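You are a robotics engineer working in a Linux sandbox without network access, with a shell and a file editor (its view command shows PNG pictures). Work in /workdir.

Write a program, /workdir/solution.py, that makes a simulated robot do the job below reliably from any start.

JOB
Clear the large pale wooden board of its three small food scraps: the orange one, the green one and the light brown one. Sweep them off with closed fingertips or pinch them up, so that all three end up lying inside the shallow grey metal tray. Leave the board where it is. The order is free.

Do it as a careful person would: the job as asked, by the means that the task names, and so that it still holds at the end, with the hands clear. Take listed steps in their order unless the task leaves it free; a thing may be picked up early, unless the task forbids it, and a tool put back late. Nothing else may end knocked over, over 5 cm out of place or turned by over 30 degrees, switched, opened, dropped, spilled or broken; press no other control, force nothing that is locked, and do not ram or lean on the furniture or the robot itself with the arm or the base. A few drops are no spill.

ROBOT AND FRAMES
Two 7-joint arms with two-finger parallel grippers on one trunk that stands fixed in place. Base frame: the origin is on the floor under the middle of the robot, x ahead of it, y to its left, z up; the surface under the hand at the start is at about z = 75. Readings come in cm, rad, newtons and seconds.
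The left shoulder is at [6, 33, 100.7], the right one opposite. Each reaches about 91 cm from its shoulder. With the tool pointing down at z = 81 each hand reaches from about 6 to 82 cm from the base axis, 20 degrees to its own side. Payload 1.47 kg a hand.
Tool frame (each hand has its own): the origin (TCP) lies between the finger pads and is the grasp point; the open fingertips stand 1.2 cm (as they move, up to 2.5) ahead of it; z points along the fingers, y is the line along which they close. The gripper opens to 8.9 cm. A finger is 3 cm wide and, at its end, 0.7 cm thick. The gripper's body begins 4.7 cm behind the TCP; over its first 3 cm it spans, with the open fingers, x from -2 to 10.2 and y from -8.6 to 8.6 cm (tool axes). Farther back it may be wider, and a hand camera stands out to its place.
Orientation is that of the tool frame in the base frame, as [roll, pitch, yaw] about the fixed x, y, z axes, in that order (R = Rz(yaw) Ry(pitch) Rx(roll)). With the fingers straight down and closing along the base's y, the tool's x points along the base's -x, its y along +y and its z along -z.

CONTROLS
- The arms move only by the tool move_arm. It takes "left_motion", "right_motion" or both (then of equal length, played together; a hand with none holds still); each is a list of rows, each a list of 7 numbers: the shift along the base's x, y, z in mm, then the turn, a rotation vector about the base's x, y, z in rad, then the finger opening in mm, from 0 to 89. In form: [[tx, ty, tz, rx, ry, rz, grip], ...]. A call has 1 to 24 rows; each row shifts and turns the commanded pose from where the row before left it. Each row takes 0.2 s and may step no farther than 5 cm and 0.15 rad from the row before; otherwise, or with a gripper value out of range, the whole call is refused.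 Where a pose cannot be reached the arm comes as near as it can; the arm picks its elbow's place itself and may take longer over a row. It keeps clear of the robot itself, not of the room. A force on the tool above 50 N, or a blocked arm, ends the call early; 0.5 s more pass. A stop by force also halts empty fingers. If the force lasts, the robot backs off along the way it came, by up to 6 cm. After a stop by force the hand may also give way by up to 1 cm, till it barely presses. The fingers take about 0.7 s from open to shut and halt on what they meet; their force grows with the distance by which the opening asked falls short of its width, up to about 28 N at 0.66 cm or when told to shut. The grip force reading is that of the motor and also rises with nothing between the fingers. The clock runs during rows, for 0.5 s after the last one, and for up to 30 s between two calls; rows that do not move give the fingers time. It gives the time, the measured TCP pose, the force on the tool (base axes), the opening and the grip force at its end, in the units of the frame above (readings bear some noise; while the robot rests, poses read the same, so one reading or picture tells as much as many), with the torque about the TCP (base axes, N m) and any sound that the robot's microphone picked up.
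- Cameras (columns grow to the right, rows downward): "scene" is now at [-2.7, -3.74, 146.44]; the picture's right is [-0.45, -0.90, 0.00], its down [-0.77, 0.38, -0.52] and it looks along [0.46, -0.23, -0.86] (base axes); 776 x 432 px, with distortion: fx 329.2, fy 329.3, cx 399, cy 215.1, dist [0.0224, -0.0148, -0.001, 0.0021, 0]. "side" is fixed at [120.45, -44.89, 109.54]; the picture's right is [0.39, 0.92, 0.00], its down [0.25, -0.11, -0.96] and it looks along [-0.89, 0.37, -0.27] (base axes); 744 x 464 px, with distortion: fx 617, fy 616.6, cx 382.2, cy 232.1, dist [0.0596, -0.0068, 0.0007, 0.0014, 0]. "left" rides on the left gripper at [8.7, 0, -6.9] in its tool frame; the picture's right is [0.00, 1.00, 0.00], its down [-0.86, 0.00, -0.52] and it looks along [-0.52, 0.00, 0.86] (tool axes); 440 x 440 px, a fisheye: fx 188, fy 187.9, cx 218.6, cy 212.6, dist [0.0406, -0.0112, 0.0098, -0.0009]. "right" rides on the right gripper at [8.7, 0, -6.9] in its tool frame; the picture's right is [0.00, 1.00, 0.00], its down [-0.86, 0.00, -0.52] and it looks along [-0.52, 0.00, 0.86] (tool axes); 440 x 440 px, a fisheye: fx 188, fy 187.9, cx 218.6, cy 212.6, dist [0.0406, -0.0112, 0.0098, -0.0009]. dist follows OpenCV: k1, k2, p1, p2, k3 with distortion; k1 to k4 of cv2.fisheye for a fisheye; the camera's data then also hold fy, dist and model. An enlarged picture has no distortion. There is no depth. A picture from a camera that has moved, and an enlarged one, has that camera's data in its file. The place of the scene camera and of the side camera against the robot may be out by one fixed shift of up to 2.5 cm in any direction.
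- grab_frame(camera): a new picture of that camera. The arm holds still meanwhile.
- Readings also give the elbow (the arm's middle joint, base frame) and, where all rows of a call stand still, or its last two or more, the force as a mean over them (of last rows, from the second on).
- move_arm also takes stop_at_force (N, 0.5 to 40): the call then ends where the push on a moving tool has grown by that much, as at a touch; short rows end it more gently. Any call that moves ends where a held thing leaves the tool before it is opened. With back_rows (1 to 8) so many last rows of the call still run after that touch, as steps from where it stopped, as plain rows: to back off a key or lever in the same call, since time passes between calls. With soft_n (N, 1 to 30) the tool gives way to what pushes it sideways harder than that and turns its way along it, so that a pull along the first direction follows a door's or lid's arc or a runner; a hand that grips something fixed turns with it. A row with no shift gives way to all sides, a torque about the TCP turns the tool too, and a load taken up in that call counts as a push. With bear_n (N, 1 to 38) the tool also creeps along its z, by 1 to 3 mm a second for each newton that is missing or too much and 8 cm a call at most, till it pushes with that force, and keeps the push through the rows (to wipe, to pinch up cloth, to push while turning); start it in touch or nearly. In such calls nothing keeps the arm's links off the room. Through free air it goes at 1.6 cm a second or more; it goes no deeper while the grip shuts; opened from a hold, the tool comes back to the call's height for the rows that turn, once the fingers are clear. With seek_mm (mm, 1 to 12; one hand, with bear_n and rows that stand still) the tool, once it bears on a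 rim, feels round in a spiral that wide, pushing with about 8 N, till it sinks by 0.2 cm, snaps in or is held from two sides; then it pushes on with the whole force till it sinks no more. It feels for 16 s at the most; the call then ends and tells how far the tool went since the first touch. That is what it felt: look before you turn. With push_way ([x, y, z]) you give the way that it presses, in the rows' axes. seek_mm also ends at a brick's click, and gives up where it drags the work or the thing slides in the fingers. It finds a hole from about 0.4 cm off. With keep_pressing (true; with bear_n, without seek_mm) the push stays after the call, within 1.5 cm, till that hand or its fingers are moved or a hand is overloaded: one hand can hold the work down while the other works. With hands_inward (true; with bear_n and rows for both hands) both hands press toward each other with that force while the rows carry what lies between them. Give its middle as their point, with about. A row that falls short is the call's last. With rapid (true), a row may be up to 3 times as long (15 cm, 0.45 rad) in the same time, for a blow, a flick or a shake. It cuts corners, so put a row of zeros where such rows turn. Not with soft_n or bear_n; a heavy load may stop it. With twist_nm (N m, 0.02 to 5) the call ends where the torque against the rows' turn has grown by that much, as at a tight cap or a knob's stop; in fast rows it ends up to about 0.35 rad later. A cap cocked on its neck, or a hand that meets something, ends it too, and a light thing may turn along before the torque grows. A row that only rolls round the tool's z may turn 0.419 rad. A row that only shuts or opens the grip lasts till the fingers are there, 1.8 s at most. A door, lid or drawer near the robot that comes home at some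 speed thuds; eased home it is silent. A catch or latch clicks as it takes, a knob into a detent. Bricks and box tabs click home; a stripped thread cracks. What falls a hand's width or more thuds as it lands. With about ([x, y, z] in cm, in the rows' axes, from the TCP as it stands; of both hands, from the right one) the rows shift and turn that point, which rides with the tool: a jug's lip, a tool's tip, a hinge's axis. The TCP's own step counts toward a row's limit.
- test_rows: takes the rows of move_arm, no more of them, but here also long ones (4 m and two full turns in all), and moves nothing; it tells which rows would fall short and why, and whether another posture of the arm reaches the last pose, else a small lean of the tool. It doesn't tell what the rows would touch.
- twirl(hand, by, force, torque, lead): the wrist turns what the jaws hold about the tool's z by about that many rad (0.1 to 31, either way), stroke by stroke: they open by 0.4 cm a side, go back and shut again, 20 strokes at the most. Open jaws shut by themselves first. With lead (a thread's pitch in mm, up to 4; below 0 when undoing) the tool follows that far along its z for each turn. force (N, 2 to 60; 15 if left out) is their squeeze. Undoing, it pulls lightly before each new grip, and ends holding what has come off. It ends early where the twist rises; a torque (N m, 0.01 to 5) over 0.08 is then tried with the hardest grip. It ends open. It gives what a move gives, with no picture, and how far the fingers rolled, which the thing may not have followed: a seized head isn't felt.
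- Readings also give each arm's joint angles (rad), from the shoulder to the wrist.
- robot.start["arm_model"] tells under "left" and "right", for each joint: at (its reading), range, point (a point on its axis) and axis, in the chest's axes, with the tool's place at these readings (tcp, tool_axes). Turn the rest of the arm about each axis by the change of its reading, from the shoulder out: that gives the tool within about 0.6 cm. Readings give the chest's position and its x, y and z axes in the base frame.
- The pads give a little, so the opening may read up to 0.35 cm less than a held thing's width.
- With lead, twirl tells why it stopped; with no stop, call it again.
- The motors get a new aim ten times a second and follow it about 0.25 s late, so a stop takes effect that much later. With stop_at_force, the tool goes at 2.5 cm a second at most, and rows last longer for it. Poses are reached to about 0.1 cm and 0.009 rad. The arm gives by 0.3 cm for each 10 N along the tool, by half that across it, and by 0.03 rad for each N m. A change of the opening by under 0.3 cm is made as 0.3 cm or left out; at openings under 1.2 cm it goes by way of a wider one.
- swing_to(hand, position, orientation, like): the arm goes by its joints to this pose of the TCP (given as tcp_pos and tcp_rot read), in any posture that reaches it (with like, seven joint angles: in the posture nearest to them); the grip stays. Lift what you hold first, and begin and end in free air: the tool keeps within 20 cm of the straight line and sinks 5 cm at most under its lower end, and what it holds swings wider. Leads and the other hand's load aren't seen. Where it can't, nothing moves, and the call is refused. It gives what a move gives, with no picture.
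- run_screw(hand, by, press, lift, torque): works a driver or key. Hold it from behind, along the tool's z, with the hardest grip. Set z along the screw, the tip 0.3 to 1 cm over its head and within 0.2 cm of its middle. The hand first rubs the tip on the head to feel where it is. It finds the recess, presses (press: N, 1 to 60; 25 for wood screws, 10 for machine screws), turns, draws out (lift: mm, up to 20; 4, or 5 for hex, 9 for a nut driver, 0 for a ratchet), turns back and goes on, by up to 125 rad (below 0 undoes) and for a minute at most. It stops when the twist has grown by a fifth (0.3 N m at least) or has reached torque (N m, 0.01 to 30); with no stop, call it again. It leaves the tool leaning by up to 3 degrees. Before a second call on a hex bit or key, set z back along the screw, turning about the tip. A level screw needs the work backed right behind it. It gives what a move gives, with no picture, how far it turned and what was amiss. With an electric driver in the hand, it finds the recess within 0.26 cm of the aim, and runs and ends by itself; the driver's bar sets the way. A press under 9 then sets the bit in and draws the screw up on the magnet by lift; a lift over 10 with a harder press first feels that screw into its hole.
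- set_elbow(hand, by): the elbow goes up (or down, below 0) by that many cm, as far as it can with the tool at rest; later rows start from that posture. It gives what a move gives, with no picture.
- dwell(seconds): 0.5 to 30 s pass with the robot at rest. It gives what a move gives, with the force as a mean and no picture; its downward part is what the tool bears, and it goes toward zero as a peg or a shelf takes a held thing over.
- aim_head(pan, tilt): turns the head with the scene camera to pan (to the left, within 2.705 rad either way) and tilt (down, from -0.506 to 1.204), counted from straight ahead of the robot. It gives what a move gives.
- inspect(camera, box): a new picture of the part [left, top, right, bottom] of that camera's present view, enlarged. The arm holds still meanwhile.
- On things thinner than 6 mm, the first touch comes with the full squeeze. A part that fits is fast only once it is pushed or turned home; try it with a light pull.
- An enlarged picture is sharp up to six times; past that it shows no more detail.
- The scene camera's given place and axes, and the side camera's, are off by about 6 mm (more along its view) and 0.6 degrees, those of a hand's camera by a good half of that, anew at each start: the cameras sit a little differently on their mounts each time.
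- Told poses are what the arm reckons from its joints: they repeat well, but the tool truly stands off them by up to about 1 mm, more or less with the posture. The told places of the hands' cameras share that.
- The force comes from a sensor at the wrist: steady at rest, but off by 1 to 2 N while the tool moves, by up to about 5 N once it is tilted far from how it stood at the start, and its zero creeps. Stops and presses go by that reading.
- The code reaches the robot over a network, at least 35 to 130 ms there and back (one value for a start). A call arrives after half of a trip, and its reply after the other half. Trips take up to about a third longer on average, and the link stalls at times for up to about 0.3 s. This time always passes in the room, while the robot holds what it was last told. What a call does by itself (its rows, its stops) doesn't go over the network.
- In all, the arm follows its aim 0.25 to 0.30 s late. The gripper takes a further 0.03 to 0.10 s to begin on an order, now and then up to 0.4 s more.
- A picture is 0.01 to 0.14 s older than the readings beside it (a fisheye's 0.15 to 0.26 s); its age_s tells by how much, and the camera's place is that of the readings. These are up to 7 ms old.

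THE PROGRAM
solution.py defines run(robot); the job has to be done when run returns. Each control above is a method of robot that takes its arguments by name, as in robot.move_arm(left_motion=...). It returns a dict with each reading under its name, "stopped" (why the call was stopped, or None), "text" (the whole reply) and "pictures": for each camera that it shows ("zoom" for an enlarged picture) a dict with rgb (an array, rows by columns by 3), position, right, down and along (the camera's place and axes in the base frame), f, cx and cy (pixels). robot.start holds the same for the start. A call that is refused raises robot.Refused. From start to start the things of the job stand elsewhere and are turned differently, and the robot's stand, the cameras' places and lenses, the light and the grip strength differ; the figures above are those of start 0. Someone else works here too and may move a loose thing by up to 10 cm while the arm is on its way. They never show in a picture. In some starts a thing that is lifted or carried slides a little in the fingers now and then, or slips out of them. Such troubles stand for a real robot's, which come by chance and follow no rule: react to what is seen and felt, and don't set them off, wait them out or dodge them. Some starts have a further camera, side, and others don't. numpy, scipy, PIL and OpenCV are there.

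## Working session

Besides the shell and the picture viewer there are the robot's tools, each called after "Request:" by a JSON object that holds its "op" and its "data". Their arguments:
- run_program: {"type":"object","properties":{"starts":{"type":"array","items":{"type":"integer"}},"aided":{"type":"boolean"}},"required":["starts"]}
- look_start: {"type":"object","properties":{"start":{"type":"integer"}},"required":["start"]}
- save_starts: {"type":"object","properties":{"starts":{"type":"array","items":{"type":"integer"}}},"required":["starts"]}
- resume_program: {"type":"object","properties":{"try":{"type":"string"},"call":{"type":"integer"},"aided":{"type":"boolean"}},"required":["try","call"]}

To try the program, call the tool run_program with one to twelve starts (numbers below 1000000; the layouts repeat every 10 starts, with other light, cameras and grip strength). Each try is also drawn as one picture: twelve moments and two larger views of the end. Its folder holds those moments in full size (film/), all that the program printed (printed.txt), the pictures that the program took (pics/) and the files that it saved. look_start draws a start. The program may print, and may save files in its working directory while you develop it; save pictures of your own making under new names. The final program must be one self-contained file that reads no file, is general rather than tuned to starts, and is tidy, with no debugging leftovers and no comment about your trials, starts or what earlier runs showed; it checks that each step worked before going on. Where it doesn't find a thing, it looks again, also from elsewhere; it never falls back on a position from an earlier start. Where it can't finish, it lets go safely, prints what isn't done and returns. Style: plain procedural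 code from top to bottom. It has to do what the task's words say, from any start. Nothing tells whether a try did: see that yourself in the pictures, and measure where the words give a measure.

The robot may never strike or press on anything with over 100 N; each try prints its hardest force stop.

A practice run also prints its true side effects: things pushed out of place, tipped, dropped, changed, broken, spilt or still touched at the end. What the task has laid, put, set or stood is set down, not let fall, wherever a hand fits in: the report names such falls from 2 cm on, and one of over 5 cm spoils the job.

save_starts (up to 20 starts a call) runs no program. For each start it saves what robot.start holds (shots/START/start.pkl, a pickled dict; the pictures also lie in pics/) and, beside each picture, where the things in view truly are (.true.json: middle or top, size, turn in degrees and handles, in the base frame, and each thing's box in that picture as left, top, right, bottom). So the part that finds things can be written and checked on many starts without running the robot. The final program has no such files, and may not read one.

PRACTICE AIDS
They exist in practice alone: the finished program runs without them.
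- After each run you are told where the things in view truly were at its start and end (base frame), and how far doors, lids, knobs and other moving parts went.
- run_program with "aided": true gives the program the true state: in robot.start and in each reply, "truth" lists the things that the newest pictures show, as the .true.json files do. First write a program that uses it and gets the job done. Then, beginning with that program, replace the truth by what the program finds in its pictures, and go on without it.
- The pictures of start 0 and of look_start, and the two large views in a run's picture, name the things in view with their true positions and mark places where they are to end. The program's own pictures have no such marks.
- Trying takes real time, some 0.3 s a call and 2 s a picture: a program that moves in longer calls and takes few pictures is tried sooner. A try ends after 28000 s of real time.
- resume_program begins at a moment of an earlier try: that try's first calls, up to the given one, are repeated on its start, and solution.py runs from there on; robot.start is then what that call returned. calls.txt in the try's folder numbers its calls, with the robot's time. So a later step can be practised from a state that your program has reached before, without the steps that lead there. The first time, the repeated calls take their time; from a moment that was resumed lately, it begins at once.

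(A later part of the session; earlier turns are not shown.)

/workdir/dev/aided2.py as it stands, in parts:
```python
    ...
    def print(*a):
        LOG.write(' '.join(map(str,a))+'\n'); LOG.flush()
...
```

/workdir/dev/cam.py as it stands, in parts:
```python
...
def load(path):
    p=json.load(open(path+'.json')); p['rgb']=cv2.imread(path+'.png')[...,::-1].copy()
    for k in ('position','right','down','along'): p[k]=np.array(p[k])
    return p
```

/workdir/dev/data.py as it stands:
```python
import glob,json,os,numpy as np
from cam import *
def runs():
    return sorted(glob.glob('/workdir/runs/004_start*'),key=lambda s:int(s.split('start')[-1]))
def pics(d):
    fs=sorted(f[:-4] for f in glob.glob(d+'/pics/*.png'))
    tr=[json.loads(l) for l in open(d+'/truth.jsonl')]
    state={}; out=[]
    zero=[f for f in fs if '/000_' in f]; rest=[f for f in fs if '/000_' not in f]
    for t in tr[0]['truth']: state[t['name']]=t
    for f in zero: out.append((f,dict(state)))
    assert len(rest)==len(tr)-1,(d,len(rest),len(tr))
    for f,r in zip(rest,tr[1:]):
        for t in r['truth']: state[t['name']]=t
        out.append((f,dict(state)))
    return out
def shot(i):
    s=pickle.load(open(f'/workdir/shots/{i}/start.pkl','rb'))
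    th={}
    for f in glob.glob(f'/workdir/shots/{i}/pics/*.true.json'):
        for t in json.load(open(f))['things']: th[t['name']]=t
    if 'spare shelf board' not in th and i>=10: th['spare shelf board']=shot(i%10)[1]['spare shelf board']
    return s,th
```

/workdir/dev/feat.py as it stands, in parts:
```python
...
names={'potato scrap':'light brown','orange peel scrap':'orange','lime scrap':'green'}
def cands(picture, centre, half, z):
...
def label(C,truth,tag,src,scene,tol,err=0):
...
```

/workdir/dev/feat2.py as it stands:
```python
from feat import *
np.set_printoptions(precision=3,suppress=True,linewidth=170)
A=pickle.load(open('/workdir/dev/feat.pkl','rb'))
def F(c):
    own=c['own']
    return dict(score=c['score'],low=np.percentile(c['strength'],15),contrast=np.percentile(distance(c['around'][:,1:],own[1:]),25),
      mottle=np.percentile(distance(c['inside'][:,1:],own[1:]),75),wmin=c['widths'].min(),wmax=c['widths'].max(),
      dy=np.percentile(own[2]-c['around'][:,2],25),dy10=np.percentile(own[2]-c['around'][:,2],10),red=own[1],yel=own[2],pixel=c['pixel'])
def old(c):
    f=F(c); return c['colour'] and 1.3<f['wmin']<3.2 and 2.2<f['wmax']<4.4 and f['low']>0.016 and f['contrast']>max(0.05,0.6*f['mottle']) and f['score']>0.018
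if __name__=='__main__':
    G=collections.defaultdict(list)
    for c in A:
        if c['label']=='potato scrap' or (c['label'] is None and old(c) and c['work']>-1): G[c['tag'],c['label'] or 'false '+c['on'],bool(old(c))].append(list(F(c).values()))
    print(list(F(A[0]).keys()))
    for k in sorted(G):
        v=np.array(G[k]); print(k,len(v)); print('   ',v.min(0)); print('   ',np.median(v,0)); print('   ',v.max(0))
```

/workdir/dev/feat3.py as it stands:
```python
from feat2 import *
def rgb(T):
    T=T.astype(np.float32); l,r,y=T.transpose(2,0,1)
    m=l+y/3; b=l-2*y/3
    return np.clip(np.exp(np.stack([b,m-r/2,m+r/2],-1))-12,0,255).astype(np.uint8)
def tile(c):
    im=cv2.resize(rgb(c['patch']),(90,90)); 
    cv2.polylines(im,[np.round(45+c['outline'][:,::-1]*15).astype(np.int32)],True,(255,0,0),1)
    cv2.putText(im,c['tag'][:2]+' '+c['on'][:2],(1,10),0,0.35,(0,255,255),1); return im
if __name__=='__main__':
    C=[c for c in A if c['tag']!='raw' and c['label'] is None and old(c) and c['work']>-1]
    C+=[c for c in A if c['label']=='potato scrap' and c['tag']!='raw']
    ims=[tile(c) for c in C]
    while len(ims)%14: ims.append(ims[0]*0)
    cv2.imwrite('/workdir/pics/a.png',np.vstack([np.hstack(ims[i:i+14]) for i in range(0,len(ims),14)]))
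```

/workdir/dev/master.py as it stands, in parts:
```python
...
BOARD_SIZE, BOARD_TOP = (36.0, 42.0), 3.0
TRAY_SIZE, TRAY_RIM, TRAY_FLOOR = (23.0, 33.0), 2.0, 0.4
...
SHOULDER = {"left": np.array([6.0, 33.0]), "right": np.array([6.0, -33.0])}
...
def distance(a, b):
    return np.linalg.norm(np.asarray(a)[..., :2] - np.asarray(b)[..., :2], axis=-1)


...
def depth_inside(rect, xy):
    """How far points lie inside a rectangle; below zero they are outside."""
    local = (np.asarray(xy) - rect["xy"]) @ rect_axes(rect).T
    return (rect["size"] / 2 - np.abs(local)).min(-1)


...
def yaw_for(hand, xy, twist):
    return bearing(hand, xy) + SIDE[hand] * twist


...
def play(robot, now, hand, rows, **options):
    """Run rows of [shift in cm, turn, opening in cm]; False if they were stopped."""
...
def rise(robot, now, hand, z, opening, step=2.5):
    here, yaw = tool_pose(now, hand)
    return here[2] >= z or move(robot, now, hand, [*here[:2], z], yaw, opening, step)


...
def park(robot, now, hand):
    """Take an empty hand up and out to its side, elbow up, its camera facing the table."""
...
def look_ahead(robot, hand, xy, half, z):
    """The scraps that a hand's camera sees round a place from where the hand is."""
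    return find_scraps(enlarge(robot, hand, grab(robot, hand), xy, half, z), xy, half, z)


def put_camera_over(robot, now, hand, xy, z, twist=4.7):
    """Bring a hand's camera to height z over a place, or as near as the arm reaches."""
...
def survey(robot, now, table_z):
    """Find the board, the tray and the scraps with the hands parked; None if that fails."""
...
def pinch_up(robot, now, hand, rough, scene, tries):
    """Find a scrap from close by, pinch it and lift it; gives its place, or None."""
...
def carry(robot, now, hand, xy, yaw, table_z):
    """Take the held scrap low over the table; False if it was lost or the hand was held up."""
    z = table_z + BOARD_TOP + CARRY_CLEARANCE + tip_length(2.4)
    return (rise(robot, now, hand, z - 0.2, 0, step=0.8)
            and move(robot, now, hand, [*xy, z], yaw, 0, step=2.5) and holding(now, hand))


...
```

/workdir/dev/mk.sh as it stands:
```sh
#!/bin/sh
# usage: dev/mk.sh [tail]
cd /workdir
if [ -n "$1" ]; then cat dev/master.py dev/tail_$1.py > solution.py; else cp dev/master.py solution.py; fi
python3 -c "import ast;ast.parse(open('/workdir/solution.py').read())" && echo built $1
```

View /workdir/pics/a.png

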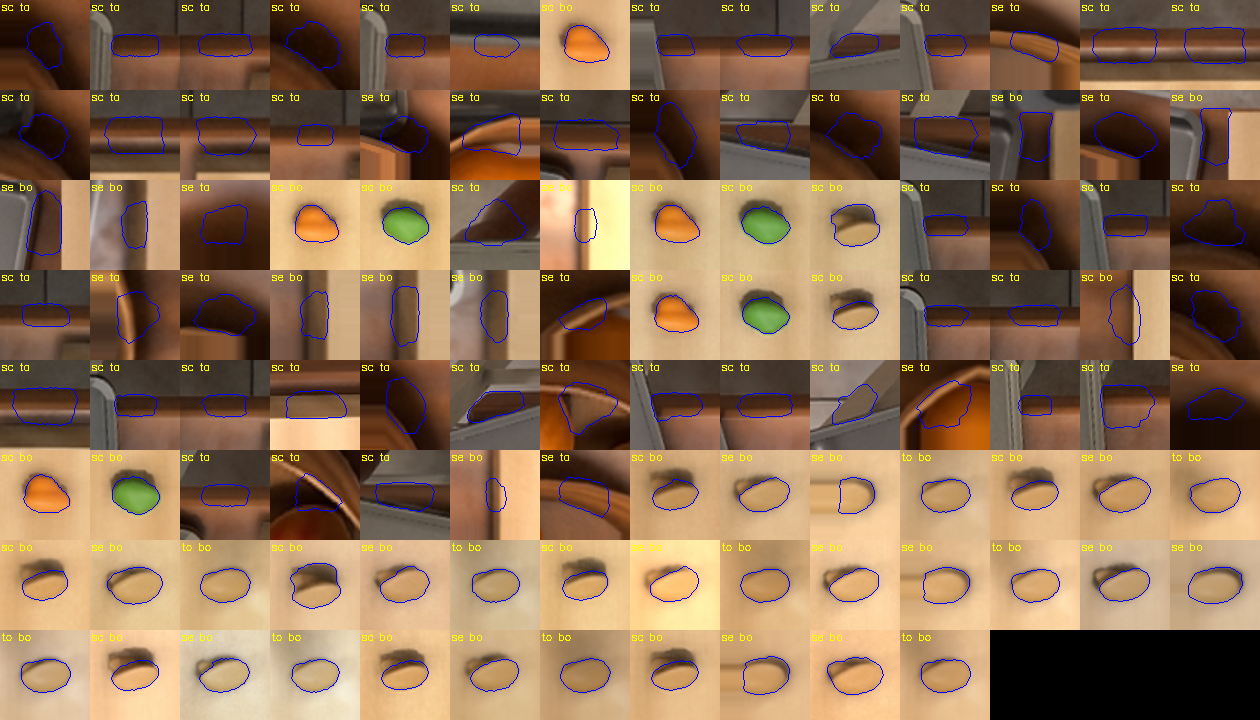

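View /workdir/pics/b.png

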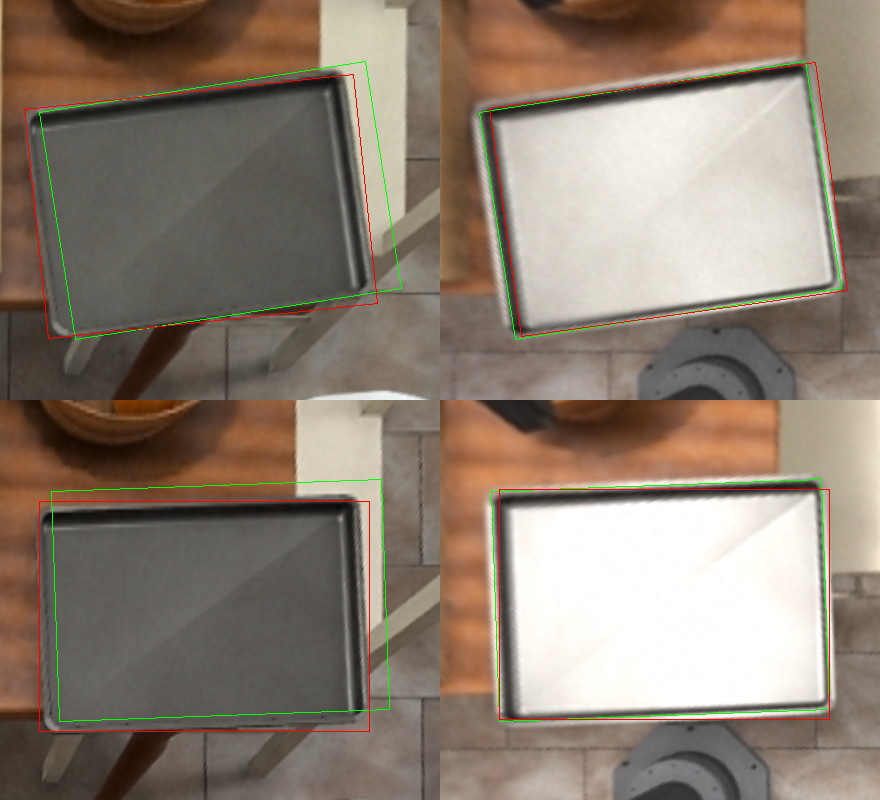

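```bash
cd /workdir; cat > dev/tail_spy.py <<'E'


import pickle
NAMES = {'potato scrap': 'light brown', 'orange peel scrap': 'orange', 'lime scrap': 'green'}
class Spy:
    def __init__(self, robot):
        self.robot, self.start, self.Refused = robot, robot.start, robot.Refused
        self.truth = {t['name']: t for t in robot.start.get('truth', [])}
        self.log = []
    def __getattr__(self, name):
        def call(**kw):
            r = getattr(self.robot, name)(**kw)
            for t in r.get('truth') or []:
                self.truth[t['name']] = t
            return r
        return call
real_run, real_find, real_survey = run, find_scraps, survey
def watch(spy):
    g = globals()
    def find(picture, centre, half, z):
        spy.log.append(dict(picture=picture, centre=np.array(centre), half=half, z=z, truth=dict(spy.truth)))
        return real_find(picture, centre, half, z)
    def surv(robot, now, table_z):
        scene = real_survey(robot, now, table_z)
        if scene:
            spy.log[-1]['scene'] = scene
            print('  seen', ' '.join('%s/%s/%.0f,%.0f' % (s['colour'][:3], s['on'][:2], *s['xy']) for s in scene['scraps']))
        return scene
    g['find_scraps'], g['survey'] = find, surv
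def scatter(spy, now, kinds, rng):
    scene = real_survey(spy, now, 75.0)
    tr = spy.truth['cookie sheet']
    tray = dict(xy=np.array(tr['centre'][:2]), yaw=np.radians(tr['yaw']), size=np.array(TRAY_SIZE))
    bxy = np.array(spy.truth['orange peel scrap']['centre'][:2]) + [10, -5]
    board = dict(xy=bxy, yaw=0.0, size=np.array(BOARD_SIZE))
    scene.update(board=board, tray=tray)
    used = []
    for name, kind in zip(NAMES, kinds):
        if kind is None:
            continue
        rough = dict(xy=np.array(spy.truth[name]['centre'][:2]), colour=NAMES[name], surface=78.0, on='board')
        if pinch_up(spy, now, 'left', rough, scene, 0) is None:
            continue
        for _ in range(200000):
            p = np.array([rng.uniform(bxy[0] - 15, bxy[0] + 5), rng.uniform(-40, 35)])
            b, t = depth_inside(board, p), depth_inside(tray, p)
            ok = dict(gap=b < -1.2 and t < -1.2 and p[1] < bxy[1] - 21 and p[1] > tray['xy'][1] + 9,
                      edge=0.8 < b < 2 and p[1] < bxy[1], rim=1.5 < t < 3 and p[1] > tray['xy'][1] + 5,
                      onrim=-0.3 < t < 1 and p[1] > tray['xy'][1] + 5, board=b > 4, tray=t > 4)[kind]
            if ok and distance(p, SHOULDER['left']) < 69 and all(distance(p, u) > 4 for u in used):
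                break
        else:
            print('no place', kind); p = rough['xy']
        used.append(p)
        carry(spy, now, 'left', p, yaw_for('left', p, rng.uniform(3.9, 5.6)), 75.0)
        play(spy, now, 'left', [[0, 0, 0, 0, 0, 0, 4.0]] * 3)
        rise(spy, now, 'left', 90, 4.0)
    park(spy, now, 'left')
    spy.grab_frame(camera='scene')
    print('scattered', [(n[:3], k, spy.truth[n]['centre'], spy.truth[n]['tilt']) for n, k in zip(NAMES, kinds)])
E
cat dev/tail_spy.py > dev/tail_awk.py; cat >> dev/tail_awk.py <<'E'
def run(robot):
    spy = Spy(robot); now = dict(robot.start)
    seed = int(robot.start['pictures']['scene']['rgb'].sum()) % 100000
    rng = np.random.default_rng(seed)
    kinds = [('gap', 'edge', 'rim'), ('gap', 'gap', 'edge'), ('edge', 'rim', 'gap'), ('rim', 'gap', 'onrim'), ('gap', 'onrim', 'gap'), ('onrim', 'edge', 'gap')][seed % 6]
    scatter(spy, now, kinds, rng)
    watch(spy)
    g = globals(); keep = g['find_scraps']
    g['find_scraps'] = lambda *a: keep(*a) and []
    scene = survey(spy, now, 75.0)
    for name in NAMES:
        xy = np.array(spy.truth[name]['centre'][:2])
        a = xy + rng.uniform(-7, 7, 2)
        put_camera_over(spy, now, 'left', a, 105)
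        look_ahead(spy, 'left', a, 14, 77.2)
        a = xy + rng.uniform(-1.5, 1.5, 2)
        put_camera_over(spy, now, 'left', a, 93.5)
        look_ahead(spy, 'left', a, 6.0, spy.truth[name]['centre'][2])
    pickle.dump(spy.log, open('log.pkl', 'wb'))
E
dev/mk.sh awk
```

```text
built awk
```

Request:
{"op": "run_program", "data": {"starts": [211,213,214,215,217,218,219,220], "aided": true}}

```text
start 211: the program ran to its end; ended at 97 s after 67 calls; force stops 0; side effects: none; picture: runs/010_start211/film.png
truly, at the start (base frame, cm): orange peel scrap middle [47.5, 20.5, 78.8], turned 90.0 degrees; cookie sheet middle [45.4, -27.8, 76.0], turned 178.0 degrees; potato scrap middle [52.7, 11.6, 78.7], turned 91.0 degrees; lime scrap middle [59.4, 23.4, 78.7], turned 90.0 degrees; spare shelf board middle [57.5, 15.5, 76.5], turned -180.0 degrees; orange middle [70.3, -22.5, 78.8]; apple middle [75.0, -15.3, 78.8], turned 90.0 degrees; fruit bowl middle [75.0, -20.0, 78.6], turned 90.0 degrees; apple middle [79.1, -22.3, 78.8], turned -170.0 degrees; water bill envelope middle [52.0, 53.0, 75.2], turned 96.0 degrees
truly, at the end (base frame, cm): orange peel scrap middle [45.8, -13.9, 76.2], turned 35.0 degrees; cookie sheet middle [45.4, -27.8, 76.0], turned 178.0 degrees; potato scrap middle [59.8, -4.2, 78.7], turned 20.0 degrees; lime scrap middle [56.8, -10.5, 75.8], turned 2.0 degrees; orange middle [70.3, -22.5, 78.8]; apple middle [75.0, -15.3, 78.8], turned 90.0 degrees; fruit bowl middle [75.0, -20.0, 78.6], turned 90.0 degrees; apple middle [79.1, -22.3, 78.8], turned -170.0 degrees; spare shelf board middle [57.5, 15.5, 76.5], turned -180.0 degrees
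truly, parts that move: calculator 00 key slides from 0 (shut) to 2 (open) mm: -0 at the start, -0 to -0 on the way, -0 at the end; calculator TOTAL key slides from 0 (shut) to 2 (open) mm: -0 at the start, -0 to -0 on the way, -0 at the end; calculator PLUS key slides from 0 (shut) to 2 (open) mm: -0 at the start, -0 to -0 on the way, -0 at the end; calculator TIMES key slides from 0 (shut) to 2 (open) mm: -0 at the start, -0 to -0 on the way, -0 at the end; calculator MINUS key slides from 0 (shut) to 2 (open) mm: -0 at the start, -0 to -0 on the way, -0 at the end; calculator 3 key slides from 0 (shut) to 2 (open) mm: -0 at the start, -0 to -0 on the way, -0 at the end; calculator CLEAR key slides from 0 (shut) to 2 (open) mm: -0 at the start, -0 to -0 on the way, -0 at the end; calculator 6 key slides from 0 (shut) to 2 (open) mm: -0 at the start, -0 to -0 on the way, -0 at the end
scattered [('pot', 'edge', [59.8, -4.2, 78.7], 13), ('ora', 'rim', [45.8, -13.9, 76.2], 5), ('lim', 'gap', [56.8, -10.5, 75.8], 168)]
  seen

start 213: the program ran to its end; ended at 88 s after 67 calls; force stops 0; side effects: none; picture: runs/010_start213/film.png
truly, at the start (base frame, cm): orange peel scrap middle [42.5, 25.5, 78.8], turned 90.0 degrees; cookie sheet middle [43.3, -23.9, 76.0], turned 9.0 degrees; potato scrap middle [47.7, 16.6, 78.7], turned 91.0 degrees; lime scrap middle [54.4, 28.4, 78.7], turned 90.0 degrees; spare shelf board middle [52.5, 20.5, 76.5], turned -180.0 degrees; calculator TOTAL key middle [69.3, 44.7, 76.8], slid to -0.0 (shut 0.0, open 0.2); calculator TIMES key middle [69.3, 47.9, 76.8], slid to -0.0 (shut 0.0, open 0.2); water bill envelope middle [47.0, 58.0, 75.2], turned 96.0 degrees; calculator PLUS key middle [72.0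, 44.7, 76.8], slid to -0.0 (shut 0.0, open 0.2); calculator 00 key middle [69.3, 51.1, 76.8], slid to -0.0 (shut 0.0, open 0.2); calculator 3 key middle [72.0, 47.9, 76.8], slid to -0.0 (shut 0.0, open 0.2); calculator MINUS key middle [74.7, 44.7, 76.8], slid to -0.0 (shut 0.0, open 0.2); calculator 0 key middle [69.3, 54.3, 76.8], slid to -0.0 (shut 0.0, open 0.2); calculator 2 key middle [72.0, 51.1, 76.8], slid to -0.0 (shut 0.0, open 0.2); calculator 6 key middle [74.7, 47.9, 76.8], slid to -0.0 (shut 0.0, open 0.2); calculator 1 key middle [72.0, 54.3, 76.8], slid to -0.0 (shut 0.0, open 0.2)
truly, at the end (base frame, cm): orange peel scrap middle [57.1, -7.7, 75.5], turned -9.0 degrees; cookie sheet middle [43.3, -23.9, 76.0], turned 9.0 degrees; potato scrap middle [36.2, -6.9, 75.7], turned 59.0 degrees; lime scrap middle [61.9, -13.8, 75.7], turned 86.0 degrees; orange middle [67.1, -19.6, 78.8]; apple middle [70.7, -11.7, 78.8], turned 98.0 degrees; fruit bowl middle [71.4, -16.3, 78.6], turned 98.0 degrees; apple middle [75.7, -18.1, 78.8], turned -162.0 degrees; spare shelf board middle [52.5, 20.5, 76.5], turned 180.0 degrees
truly, parts that move: calculator TOTAL key slides from 0 (shut) to 2 (open) mm: -0 at the start, -0 to -0 on the way, -0 at the end; calculator TIMES key slides from 0 (shut) to 2 (open) mm: -0 at the start, -0 to -0 on the way, -0 at the end; calculator PLUS key slides from 0 (shut) to 2 (open) mm: -0 at the start, -0 to -0 on the way, -0 at the end; calculator 00 key slides from 0 (shut) to 2 (open) mm: -0 at the start, -0 to -0 on the way, -0 at the end; calculator 3 key slides from 0 (shut) to 2 (open) mm: -0 at the start, -0 to -0 on the way, -0 at the end; calculator MINUS key slides from 0 (shut) to 2 (open) mm: -0 at the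 start, -0 to -0 on the way, -0 at the end; calculator 0 key slides from 0 (shut) to 2 (open) mm: -0 at the start, -0 to -0 on the way, -0 at the end; calculator 2 key slides from 0 (shut) to 2 (open) mm: -0 at the start, -0 to -0 on the way, -0 at the end
scattered [('pot', 'gap', [36.2, -6.9, 75.7], 13), ('ora', 'onrim', [57.1, -7.7, 75.5], 131), ('lim', 'gap', [61.9, -13.8, 75.7], 171)]
  seen

start 214: the program ran to its end; ended at 93 s after 67 calls; force stops 0; side effects: none; picture: runs/010_start214/film.png
truly, at the start (base frame, cm): orange peel scrap middle [42.5, 20.5, 78.8], turned 90.0 degrees; cookie sheet middle [42.6, -26.2, 76.0], turned 9.0 degrees; potato scrap middle [47.7, 11.6, 78.7], turned 91.0 degrees; lime scrap middle [54.4, 23.4, 78.7], turned 90.0 degrees; spare shelf board middle [52.5, 15.5, 76.5], turned -180.0 degrees; water bill envelope middle [47.0, 53.0, 75.2], turned 96.0 degrees; calculator TOTAL key middle [69.3, 39.7, 76.8], slid to -0.0 (shut 0.0, open 0.2); orange middle [65.3, -22.5, 78.8]; calculator TIMES key middle [69.3, 42.9, 76.8], slid to -0.0 (shut 0.0, open 0.2); apple middle [70.0, -15.3, 78.8], turned 90.0 degrees; calculator PLUS key middle [72.0, 39.7, 76.8], slid to -0.0 (shut 0.0, open 0.2)
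truly, at the end (base frame, cm): orange peel scrap middle [45.4, -6.4, 75.5], turned 7.0 degrees; cookie sheet middle [42.6, -26.2, 76.0], turned 8.0 degrees; potato scrap middle [36.2, -7.1, 75.6], turned 62.0 degrees; lime scrap middle [59.3, -7.1, 75.7], turned -127.0 degrees; orange middle [65.3, -22.5, 78.8]; apple middle [70.0, -15.3, 78.8], turned 90.0 degrees; fruit bowl middle [70.0, -20.0, 78.6], turned 90.0 degrees; apple middle [74.1, -22.4, 78.8], turned -170.0 degrees; spare shelf board middle [52.5, 15.5, 76.5], turned -180.0 degrees
truly, parts that move: calculator TOTAL key slides from 0 (shut) to 2 (open) mm: -0 at the start, -0 to -0 on the way, -0 at the end; calculator TIMES key slides from 0 (shut) to 2 (open) mm: -0 at the start, -0 to -0 on the way, -0 at the end; calculator PLUS key slides from 0 (shut) to 2 (open) mm: -0 at the start, -0 to -0 on the way, -0 at the end; calculator 00 key slides from 0 (shut) to 2 (open) mm: -0 at the start, -0 to -0 on the way, -0 at the end; calculator 0 key slides from 0 (shut) to 2 (open) mm: -0 at the start, -0 to -0 on the way, -0 at the end; calculator 2 key slides from 0 (shut) to 2 (open) mm: -0 at the start, -0 to -0 on the way, -0 at the end; calculator 3 key slides from 0 (shut) to 2 (open) mm: -0 at the start, -0 to -0 on the way, -0 at the end; calculator 1 key slides from 0 (shut) to 2 (open) mm: -0 at the start, -0 to -0 on the way, -0 at the end
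scattered [('pot', 'gap', [36.2, -7.1, 75.6], 163), ('ora', 'onrim', [45.4, -6.4, 75.5], 131), ('lim', 'gap', [59.3, -7.1, 75.7], 171)]
  seen

start 215: the program ran to its end; ended at 100 s after 67 calls; force stops 0; side effects: none; picture: runs/010_start215/film.png
truly, at the start (base frame, cm): orange peel scrap middle [37.5, 20.5, 78.8], turned 90.0 degrees; cookie sheet middle [38.9, -27.7, 76.0], turned -89.0 degrees; potato scrap middle [42.7, 11.6, 78.7], turned 91.0 degrees; lime scrap middle [49.4, 23.4, 78.7], turned 90.0 degrees; orange middle [60.3, -22.5, 78.8]; apple middle [65.0, -15.3, 78.8], turned 90.0 degrees; fruit bowl middle [65.0, -20.0, 78.6], turned 90.0 degrees; spare shelf board middle [47.5, 15.5, 76.5], turned -180.0 degrees; apple middle [69.1, -22.4, 78.8], turned -170.0 degrees; calculator TOTAL key middle [64.3, 39.7, 76.8], slid to -0.0 (shut 0.0, open 0.2)
truly, at the end (base frame, cm): orange peel scrap middle [43.4, -20.1, 75.9], turned 37.0 degrees; cookie sheet middle [38.9, -27.7, 76.0], turned -89.0 degrees; potato scrap middle [36.1, -13.5, 75.8], turned 40.0 degrees; lime scrap middle [44.3, -9.2, 75.7], turned 60.0 degrees; orange middle [60.3, -22.5, 78.8]; apple middle [65.0, -15.3, 78.8], turned 90.0 degrees; fruit bowl middle [65.0, -20.0, 78.6], turned 90.0 degrees; apple middle [69.1, -22.4, 78.8], turned -170.0 degrees; spare shelf board middle [47.5, 15.5, 76.5], turned -180.0 degrees
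truly, parts that move: calculator TOTAL key slides from 0 (shut) to 2 (open) mm: -0 at the start, -0 to -0 on the way, -0 at the end; calculator 00 key slides from 0 (shut) to 2 (open) mm: -0 at the start, -0 to -0 on the way, -0 at the end; calculator TIMES key slides from 0 (shut) to 2 (open) mm: -0 at the start, -0 to -0 on the way, -0 at the end; calculator 0 key slides from 0 (shut) to 2 (open) mm: -0 at the start, -0 to -0 on the way, -0 at the end; calculator 2 key slides from 0 (shut) to 2 (open) mm: -0 at the start, -0 to -0 on the way, -0 at the end; calculator 3 key slides from 0 (shut) to 2 (open) mm: -0 at the start, -0 to -0 on the way, -0 at the end; calculator 1 key slides from 0 (shut) to 2 (open) mm: -0 at the start, -0 to -0 on the way, -0 at the end; calculator PLUS key slides from 0 (shut) to 2 (open) mm: -0 at the start, -0 to -0 on the way, -0 at the end
scattered [('pot', 'gap', [36.1, -13.5, 75.8], 52), ('ora', 'onrim', [43.4, -20.1, 75.9], 131), ('lim', 'gap', [44.3, -9.2, 75.7], 8)]
  seen

start 217: the program ran to its end; ended at 98 s after 67 calls; force stops 0; side effects: none; picture: runs/010_start217/film.png
truly, at the start (base frame, cm): orange peel scrap middle [42.5, 20.5, 78.8], turned 90.0 degrees; cookie sheet middle [42.7, -28.3, 76.0], turned 16.0 degrees; potato scrap middle [47.7, 11.6, 78.7], turned 91.0 degrees; lime scrap middle [54.4, 23.4, 78.7], turned 90.0 degrees; spare shelf board middle [52.5, 15.5, 76.5], turned -180.0 degrees; water bill envelope middle [47.0, 53.0, 75.2], turned 96.0 degrees; orange middle [65.3, -22.5, 78.8]; calculator TOTAL key middle [69.3, 39.7, 76.8], slid to -0.0 (shut 0.0, open 0.2); apple middle [70.0, -15.3, 78.8], turned 90.0 degrees; calculator TIMES key middle [69.3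, 42.9, 76.8], slid to -0.0 (shut 0.0, open 0.2); calculator PLUS key middle [72.0, 39.7, 76.8], slid to -0.0 (shut 0.0, open 0.2)
truly, at the end (base frame, cm): orange peel scrap middle [58.3, -7.3, 75.5], turned 87.0 degrees; cookie sheet middle [42.7, -28.3, 76.0], turned 16.0 degrees; potato scrap middle [55.8, -15.2, 75.6], turned 62.0 degrees; lime scrap middle [48.4, -3.8, 78.7], turned 46.0 degrees; orange middle [65.3, -22.5, 78.8]; apple middle [70.0, -15.3, 78.8], turned 90.0 degrees; spare shelf board middle [52.5, 15.5, 76.5], turned 180.0 degrees; fruit bowl middle [70.0, -20.0, 78.6], turned 90.0 degrees; apple middle [74.1, -22.4, 78.8], turned -170.0 degrees
truly, parts that move: calculator TOTAL key slides from 0 (shut) to 2 (open) mm: -0 at the start, -0 to -0 on the way, -0 at the end; calculator TIMES key slides from 0 (shut) to 2 (open) mm: -0 at the start, -0 to -0 on the way, -0 at the end; calculator PLUS key slides from 0 (shut) to 2 (open) mm: -0 at the start, -0 to -0 on the way, -0 at the end; calculator 00 key slides from 0 (shut) to 2 (open) mm: -0 at the start, -0 to -0 on the way, -0 at the end; calculator 0 key slides from 0 (shut) to 2 (open) mm: -0 at the start, -0 to -0 on the way, -0 at the end; calculator 2 key slides from 0 (shut) to 2 (open) mm: -0 at the start, -0 to -0 on the way, -0 at the end; calculator 3 key slides from 0 (shut) to 2 (open) mm: -0 at the start, -0 to -0 on the way, -0 at the end; calculator 1 key slides from 0 (shut) to 2 (open) mm: -0 at the start, -0 to -0 on the way, -0 at the end
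scattered [('pot', 'gap', [55.8, -15.2, 75.6], 163), ('ora', 'gap', [58.3, -7.3, 75.5], 131), ('lim', 'edge', [48.4, -3.8, 78.7], 8)]
  seen

start 218: the program ran to its end; ended at 95 s after 68 calls; force stops 0; side effects: none; picture: runs/010_start218/film.png
truly, at the start (base frame, cm): orange peel scrap middle [37.5, 15.5, 78.8], turned 90.0 degrees; cookie sheet middle [35.7, -32.5, 76.0], turned -177.0 degrees; potato scrap middle [42.7, 6.6, 78.7], turned 91.0 degrees; lime scrap middle [49.4, 18.4, 78.7], turned 90.0 degrees; spare shelf board middle [47.5, 10.5, 76.5], turned -180.0 degrees; calculator TOTAL key middle [64.3, 34.7, 76.8], slid to -0.0 (shut 0.0, open 0.2); calculator TIMES key middle [64.3, 37.9, 76.8], slid to -0.0 (shut 0.0, open 0.2); calculator PLUS key middle [67.0, 34.7, 76.8], slid to -0.0 (shut 0.0, open 0.2); orange middle [60.3, -27.5, 78.8]; apple middle [65.0, -20.3, 78.8], turned 90.0 degrees; calculator 00 key middle [64.3, 41.1, 76.8], slid to -0.0 (shut 0.0, open 0.2); water bill envelope middle [42.0, 48.0, 75.2], turned 96.0 degrees; calculator 3 key middle [67.0, 37.9, 76.8], slid to -0.0 (shut 0.0, open 0.2); calculator MINUS key middle [69.7, 34.7, 76.8], slid to -0.0 (shut 0.0, open 0.2); calculator 2 key middle [67.0, 41.1, 76.8], slid to -0.0 (shut 0.0, open 0.2); calculator 0 key middle [64.3, 44.3, 76.8], slid to -0.0 (shut 0.0, open 0.2)
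truly, at the end (base frame, cm): orange peel scrap middle [37.4, -12.3, 76.1], turned -20.0 degrees; cookie sheet middle [35.7, -32.5, 76.0], turned -177.0 degrees; potato scrap middle [37.7, -14.0, 75.8], turned 97.0 degrees; lime scrap middle [33.4, -18.3, 76.1], turned 51.0 degrees; orange middle [60.3, -27.5, 78.8]; apple middle [65.0, -20.3, 78.8], turned 90.0 degrees; spare shelf board middle [47.5, 10.5, 76.5], turned -180.0 degrees; fruit bowl middle [65.0, -25.0, 78.6], turned 90.0 degrees; apple middle [69.1, -27.3, 78.8], turned -170.0 degrees
truly, parts that move: calculator TOTAL key slides from 0 (shut) to 2 (open) mm: -0 at the start, -0 to -0 on the way, -0 at the end; calculator TIMES key slides from 0 (shut) to 2 (open) mm: -0 at the start, -0 to -0 on the way, -0 at the end; calculator PLUS key slides from 0 (shut) to 2 (open) mm: -0 at the start, -0 to -0 on the way, -0 at the end; calculator 00 key slides from 0 (shut) to 2 (open) mm: -0 at the start, -0 to -0 on the way, -0 at the end; calculator 3 key slides from 0 (shut) to 2 (open) mm: -0 at the start, -0 to -0 on the way, -0 at the end; calculator MINUS key slides from 0 (shut) to 2 (open) mm: -0 at the start, -0 to -0 on the way, -0 at the end; calculator 2 key slides from 0 (shut) to 2 (open) mm: -0 at the start, -0 to -0 on the way, -0 at the end; calculator 0 key slides from 0 (shut) to 2 (open) mm: -0 at the start, -0 to -0 on the way, -0 at the end
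scattered [('pot', 'gap', [37.7, -14.0, 75.8], 39), ('ora', 'edge', [37.4, -12.3, 76.1], 118), ('lim', 'rim', [33.4, -18.3, 76.1], 8)]
  seen

start 219: the program ran to its end; ended at 95 s after 67 calls; force stops 0; side effects: none; picture: runs/010_start219/film.png
truly, at the start (base frame, cm): orange peel scrap middle [42.5, 15.5, 78.8], turned 90.0 degrees; cookie sheet middle [42.9, -32.9, 76.0], turned -11.0 degrees; potato scrap middle [47.7, 6.6, 78.7], turned 91.0 degrees; lime scrap middle [54.4, 18.4, 78.7], turned 90.0 degrees; spare shelf board middle [52.5, 10.5, 76.5], turned -180.0 degrees; orange middle [65.3, -27.5, 78.8]; apple middle [70.0, -20.3, 78.8], turned 90.0 degrees; fruit bowl middle [70.0, -25.0, 78.6], turned 90.0 degrees; apple middle [74.1, -27.3, 78.8], turned -170.0 degrees
truly, at the end (base frame, cm): orange peel scrap middle [42.8, -14.7, 75.5], turned -5.0 degrees; cookie sheet middle [42.9, -32.9, 76.0], turned -11.0 degrees; potato scrap middle [50.4, -12.7, 75.7], turned 127.0 degrees; lime scrap middle [43.3, -12.8, 76.1], turned 45.0 degrees; orange middle [65.3, -27.5, 78.8]; apple middle [70.0, -20.3, 78.8], turned 90.0 degrees; spare shelf board middle [52.5, 10.5, 76.5], turned -180.0 degrees; fruit bowl middle [70.0, -25.0, 78.6], turned 90.0 degrees; apple middle [74.1, -27.3, 78.8], turned -170.0 degrees
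truly, parts that move: calculator 0 key slides from 0 (shut) to 2 (open) mm: -0 at the start, -0 to -0 on the way, -0 at the end; calculator 00 key slides from 0 (shut) to 2 (open) mm: -0 at the start, -0 to -0 on the way, -0 at the end; calculator TIMES key slides from 0 (shut) to 2 (open) mm: -0 at the start, -0 to -0 on the way, -0 at the end; calculator TOTAL key slides from 0 (shut) to 2 (open) mm: -0 at the start, -0 to -0 on the way, -0 at the end; calculator 1 key slides from 0 (shut) to 2 (open) mm: -0 at the start, -0 to -0 on the way, -0 at the end; calculator 2 key slides from 0 (shut) to 2 (open) mm: -0 at the start, -0 to -0 on the way, -0 at the end; calculator PLUS key slides from 0 (shut) to 2 (open) mm: -0 at the start, -0 to -0 on the way, -0 at the end; calculator MINUS key slides from 0 (shut) to 2 (open) mm: -0 at the start, -0 to -0 on the way, -0 at the end
scattered [('pot', 'gap', [50.4, -12.7, 75.7], 13), ('ora', 'onrim', [42.8, -14.7, 75.5], 131), ('lim', 'gap', [43.3, -12.8, 76.1], 133)]
  seen

start 220: the program ran to its end; ended at 95 s after 67 calls; force stops 0; side effects: none; picture: runs/010_start220/film.png
truly, at the start (base frame, cm): orange peel scrap middle [47.5, 15.5, 78.8], turned 90.0 degrees; cookie sheet middle [47.9, -31.0, 76.0], turned -10.0 degrees; potato scrap middle [52.7, 6.6, 78.7], turned 91.0 degrees; lime scrap middle [59.4, 18.4, 78.7], turned 90.0 degrees; spare shelf board middle [57.5, 10.5, 76.5], turned -180.0 degrees; water bill envelope middle [52.0, 48.0, 75.2], turned 96.0 degrees; calculator TOTAL key middle [74.3, 34.7, 76.8], slid to -0.0 (shut 0.0, open 0.2); calculator TIMES key middle [74.3, 37.9, 76.8], slid to -0.0 (shut 0.0, open 0.2); calculator 00 key middle [74.3,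 41.1, 76.8], slid to -0.0 (shut 0.0, open 0.2); calculator PLUS key middle [77.0, 34.7, 76.8], slid to -0.0 (shut 0.0, open 0.2); calculator 3 key middle [77.0, 37.9, 76.8], slid to -0.0 (shut 0.0, open 0.2); calculator 0 key middle [74.3, 44.3, 76.8], slid to -0.0 (shut 0.0, open 0.2); calculator 2 key middle [77.0, 41.1, 76.8], slid to -0.0 (shut 0.0, open 0.2); calculator MINUS key middle [79.7, 34.7, 76.8], slid to -0.0 (shut 0.0, open 0.2); calculator 1 key middle [77.0, 44.3, 76.8], slid to -0.0 (shut 0.0, open 0.2); calculator 6 key middle [79.7, 37.9, 76.8], slid to -0.0 (shut 0.0, open 0.2)
truly, at the end (base frame, cm): orange peel scrap middle [60.6, -9.1, 78.8], turned 85.0 degrees; cookie sheet middle [47.9, -31.0, 76.0], turned -10.0 degrees; potato scrap middle [56.9, -13.4, 75.6], turned 60.0 degrees; lime scrap middle [49.5, -16.9, 76.1], turned 39.0 degrees; orange middle [70.3, -27.5, 78.8]; apple middle [75.0, -20.3, 78.8], turned 90.0 degrees; fruit bowl middle [75.0, -25.0, 78.6], turned 90.0 degrees; apple middle [79.1, -27.3, 78.8], turned -170.0 degrees; spare shelf board middle [57.5, 10.5, 76.5], turned -180.0 degrees
truly, parts that move: calculator TOTAL key slides from 0 (shut) to 2 (open) mm: -0 at the start, -0 to -0 on the way, -0 at the end; calculator TIMES key slides from 0 (shut) to 2 (open) mm: -0 at the start, -0 to -0 on the way, -0 at the end; calculator 00 key slides from 0 (shut) to 2 (open) mm: -0 at the start, -0 to -0 on the way, -0 at the end; calculator PLUS key slides from 0 (shut) to 2 (open) mm: -0 at the start, -0 to -0 on the way, -0 at the end; calculator 3 key slides from 0 (shut) to 2 (open) mm: -0 at the start, -0 to -0 on the way, -0 at the end; calculator 0 key slides from 0 (shut) to 2 (open) mm: -0 at the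 start, -0 to -0 on the way, -0 at the end; calculator 2 key slides from 0 (shut) to 2 (open) mm: -0 at the start, -0 to -0 on the way, -0 at the end; calculator MINUS key slides from 0 (shut) to 2 (open) mm: -0 at the start, -0 to -0 on the way, -0 at the end
scattered [('pot', 'gap', [56.9, -13.4, 75.6], 163), ('ora', 'edge', [60.6, -9.1, 78.8], 5), ('lim', 'rim', [49.5, -16.9, 76.1], 8)]
  seen
```

```bash
cd /workdir; cat > dev/featb.py <<'E'
from feat import *
A=[c for c in pickle.load(open('/workdir/dev/feat.pkl','rb')) if c['tag']!='raw']
for c in A: c['hard']=False
B=[]
for d in sorted(glob.glob('/workdir/runs/00[89]_start*')):
    L=pickle.load(open(d+'/log.pkl','rb'))
    for k in (0,1): label([c for c in A if c['src']==(d[-3:],k) and c['score']>0.04 and c['on']=='board' and c['label'] is None],L['truth'],'scene',(d[-3:],k),L['scene'],2.9)
for d in sorted(glob.glob('/workdir/runs/010_start*')):
    L=pickle.load(open(d+'/log.pkl','rb')); sc=L[1]['scene']
    for k,e in enumerate(L):
        tag={29:'scene',14:'search',6:'top'}[int(e['half'])]
        C=label(cands(e['picture'],e['centre'],e['half'],e['z']),L[-1]['truth'],tag,(d[-3:],k),sc,2.0 if tag=='scene' else 1.1)
        for c in C: c['hard']=True
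        A+=C
pickle.dump(A,open('/workdir/dev/featb.pkl','wb')); print(len(A))
E
python3 dev/featb.py
cat > dev/feat4.py <<'E'
from feat import *
from feat2 import F,old
from feat3 import tile
A=pickle.load(open('/workdir/dev/featb.pkl','rb'))
def show(C,texts=None,cols=14):
    ims=[tile(c) for c in C]
    if texts:
        for im,t in zip(ims,texts): cv2.putText(im,t,(1,86),0,0.35,(255,255,255),1)
    while len(ims)%cols: ims.append(ims[0]*0)
    cv2.imwrite('/workdir/pics/a.png',np.vstack([np.hstack(ims[i:i+cols]) for i in range(0,len(ims),cols)]))
if __name__=='__main__':
    best={}
    for c in A:
        if c['hard'] and c['label']:
            k=(c['src'],c['label'])
            if k not in best or (bool(old(c)),-c['d'])>(bool(old(best[k])),-best[k]['d']): best[k]=c
    C=sorted(best.values(),key=lambda c:(c['label']!='potato scrap',c['tag']))
    print(len(C)); show(C[:154],[c['src'][0]+(' ok' if old(c) else ' NO')+' '+(c['colour'] or '-')[:2] for c in C])
E
python3 dev/feat4.py
```

```text
5592
119
```

View /workdir/pics/a.png

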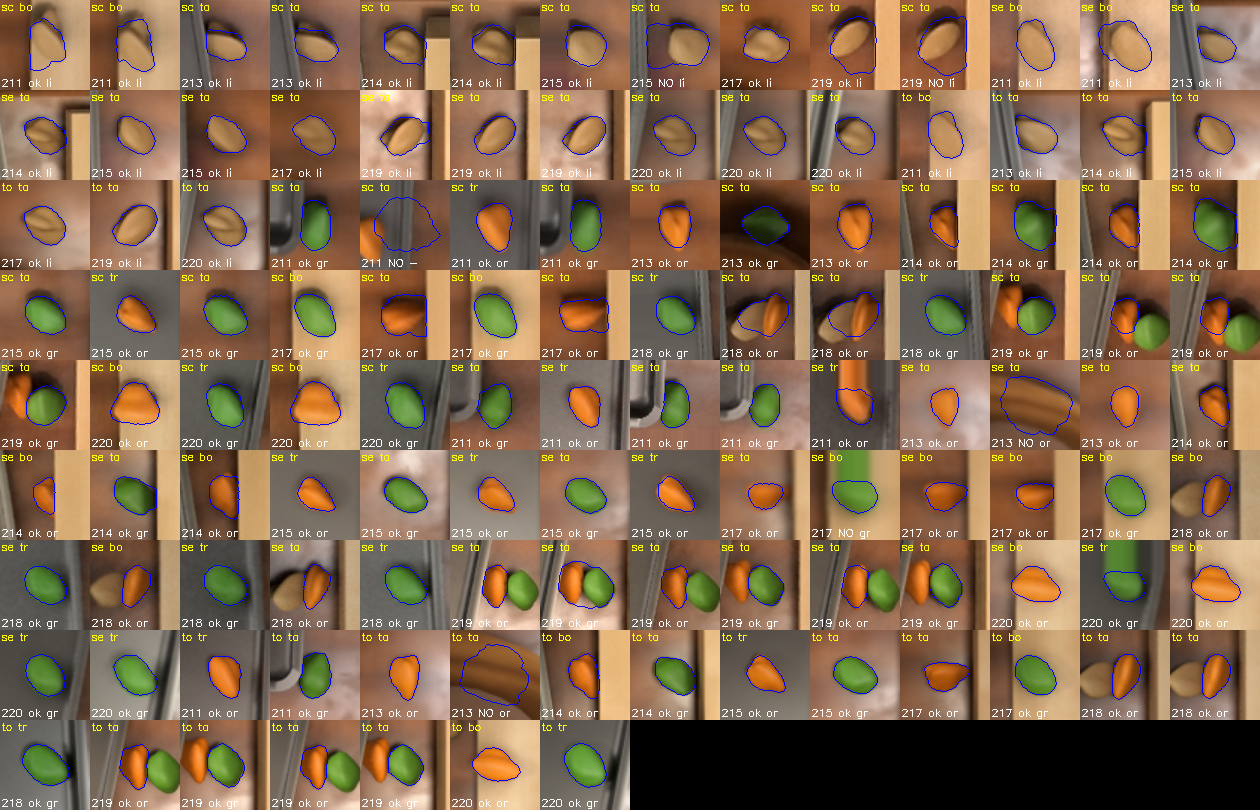

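```bash
cd /workdir; cat > dev/feat5.py <<'E'
from feat4 import *
from feat4 import A
def G(c):
    f=F(c); s=c['strength']
    sm=ndimage.uniform_filter1d(s,3,mode='wrap')
    o=c['outline'].astype(np.float32)
    (cx,cy),(a,b),ang=cv2.fitEllipse(o)
    t=np.radians(ang); R=np.array([[np.cos(t),np.sin(t)],[-np.sin(t),np.cos(t)]])
    q=(o-[cx,cy])@R.T/[a/2,b/2]; res=np.sqrt(np.mean((np.linalg.norm(q,axis=1)-1)**2))
    pair=np.minimum.reduce([ (sm+np.roll(sm,24))/2 ]).min()
    d3=np.linalg.norm((c['around']-c['own'])*[0.5,1,1],axis=1); d3=ndimage.uniform_filter1d(d3,3,mode='wrap')
    f.update(smin=sm.min(),pair=pair,ratio=pair/np.median(s),res=res,lum=c['own'][0],d3=((d3+np.roll(d3,24))/2).min(),d3min=d3.min())
    return f
T={}
for c in A:
    if c['label'] and old(c) and c['colour']==names[c['label']]:
        k=(c['src'],c['label'])
        if k not in T or c['d']<T[k]['d']: T[k]=c
T=list(T.values())
N=[c for c in A if c['label'] is None and old(c) and c['work']>-1]
if __name__=='__main__':
    for nm,C in (('potato easy',[c for c in T if c['label']=='potato scrap' and not c['hard']]),('potato hard',[c for c in T if c['label']=='potato scrap' and c['hard']]),('other',[c for c in T if c['label']!='potato scrap']),('false',N)):
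        g=[G(c) for c in C]; print(nm,len(C))
        for k in ('score','low','smin','pair','ratio','res','lum','d3','d3min','contrast','mottle','red','yel'):
            print('   %-8s'%k,np.percentile([x[k] for x in g],[0,5,25,50,75,95,100]).round(3))
E
python3 dev/feat5.py
```

```text
potato easy 33
   score    [0.045 0.055 0.063 0.077 0.095 0.123 0.135]
   low      [0.04  0.044 0.054 0.069 0.088 0.116 0.123]
   smin     [0.004 0.017 0.046 0.053 0.071 0.095 0.106]
   pair     [0.036 0.045 0.053 0.073 0.097 0.139 0.15 ]
   ratio    [0.562 0.616 0.714 0.814 0.852 0.905 0.922]
   res      [0.019 0.025 0.032 0.039 0.046 0.058 0.061]
   lum      [4.751 4.872 5.07  5.086 5.139 5.216 5.272]
   d3       [0.099 0.116 0.148 0.158 0.168 0.192 0.288]
   d3min    [0.017 0.042 0.093 0.111 0.122 0.151 0.234]
   contrast [0.098 0.103 0.12  0.135 0.147 0.161 0.17 ]
   mottle   [0.021 0.033 0.039 0.047 0.058 0.088 0.132]
   red      [0.136 0.161 0.213 0.237 0.255 0.265 0.282]
   yel      [0.337 0.378 0.482 0.5   0.543 0.576 0.582]
potato hard 29
   score    [0.035 0.045 0.059 0.092 0.157 0.198 0.218]
   low      [0.02  0.03  0.05  0.082 0.137 0.185 0.219]
   smin     [0.006 0.015 0.039 0.057 0.11  0.146 0.155]
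   pair     [0.036 0.042 0.065 0.092 0.163 0.217 0.221]
   ratio    [0.546 0.557 0.723 0.802 0.869 0.936 0.944]
   res      [0.026 0.027 0.035 0.047 0.062 0.085 0.11 ]
   lum      [4.712 4.735 4.816 4.917 5.01  5.042 5.068]
   d3       [0.129 0.147 0.188 0.232 0.305 0.347 0.368]
   d3min    [0.109 0.111 0.163 0.178 0.225 0.333 0.357]
   contrast [0.109 0.121 0.149 0.185 0.27  0.333 0.367]
   mottle   [0.033 0.036 0.04  0.049 0.055 0.061 0.13 ]
   red      [0.203 0.215 0.252 0.267 0.279 0.294 0.339]
   yel      [0.423 0.444 0.511 0.556 0.574 0.622 0.635]
other 144
   score    [0.062 0.117 0.147 0.183 0.26  0.502 0.667]
   low      [0.017 0.099 0.138 0.17  0.25  0.519 0.659]
   smin     [0.007 0.076 0.115 0.144 0.223 0.426 0.573]
   pair     [0.05  0.109 0.139 0.176 0.255 0.495 0.613]
   ratio    [0.23  0.62  0.745 0.819 0.862 0.939 0.973]
   res      [0.013 0.016 0.027 0.057 0.073 0.094 0.109]
   lum      [3.796 4.468 4.575 4.731 4.821 4.935 5.021]
   d3       [0.369 0.561 0.635 0.716 0.889 1.208 1.482]
   d3min    [0.054 0.508 0.6   0.685 0.848 1.16  1.479]
   contrast [0.425 0.541 0.606 0.727 0.904 1.223 1.486]
   mottle   [0.066 0.077 0.113 0.152 0.266 0.36  0.807]
   red      [-0.453 -0.398 -0.343  0.433  0.549  0.614  0.65 ]
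   yel      [0.415 0.526 0.632 1.018 1.256 1.434 1.642]
false 150
   score    [0.018 0.024 0.037 0.049 0.059 0.085 0.123]
   low      [0.016 0.017 0.021 0.028 0.039 0.065 0.097]
   smin     [0.005 0.007 0.012 0.015 0.02  0.03  0.043]
   pair     [0.007 0.012 0.017 0.025 0.046 0.081 0.108]
   ratio    [0.077 0.137 0.222 0.395 0.657 0.785 0.983]
   res      [0.035 0.046 0.06  0.071 0.087 0.121 0.15 ]
   lum      [3.143 3.258 3.916 4.092 4.486 4.618 4.924]
   d3       [0.032 0.06  0.099 0.16  0.274 0.389 0.499]
   d3min    [0.014 0.036 0.057 0.078 0.106 0.162 0.187]
   contrast [0.051 0.063 0.103 0.174 0.236 0.376 0.509]
   mottle   [0.013 0.041 0.075 0.097 0.144 0.289 0.375]
   red      [0.182 0.259 0.351 0.417 0.465 0.556 0.705]
   yel      [0.249 0.391 0.503 0.6   0.708 0.836 1.667]
```

```bash
cd /workdir; cat > dev/feat6.py <<'E'
from feat5 import *
def new(c):
    if not c['colour']: return False
    f=G(c)
    if not (1.3<f['wmin']<3.2 and 2.2<f['wmax']<4.4 and f['pair']>0.028 and f['ratio']>0.45 and f['score']>0.025): return False
    if c['colour']=='light brown': return f['contrast']>0.07 and f['mottle']<0.15 and f['lum']>4.4 and f['red']<0.4 and f['yel']>0.28
    return f['contrast']>0.35 and f['yel']>0.3
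lost=[c for c in T if not new(c)]
fal=[c for c in A if c['label'] is None and c['work']>-3 and new(c)]
wrong=[c for c in A if c['label'] and new(c) and c['colour']!=names[c['label']]]
print(len(T),len(lost),len(fal),len(wrong))
from feat2 import A as R
R=[c for c in R if c['tag']=='raw']
rf=[c for c in R if c['label'] is None and c['work']>-1 and new(c)]
print('raw false',collections.Counter((c['on'],c['colour']) for c in rf),'true',collections.Counter(c['label'] for c in R if c['label'] and new(c)))
C=lost+fal+wrong+rf[:40]
show(C,['lost']*len(lost)+['f %.1f'%c['work'] for c in fal]+['wrong']*len(wrong)+['raw']*40)
E
python3 dev/feat6.py
```

```text
206 1 5 0
raw false Counter({('board', 'light brown'): 11, ('table', 'light brown'): 1}) true Counter({'orange peel scrap': 60, 'lime scrap': 60, 'potato scrap': 55})
```

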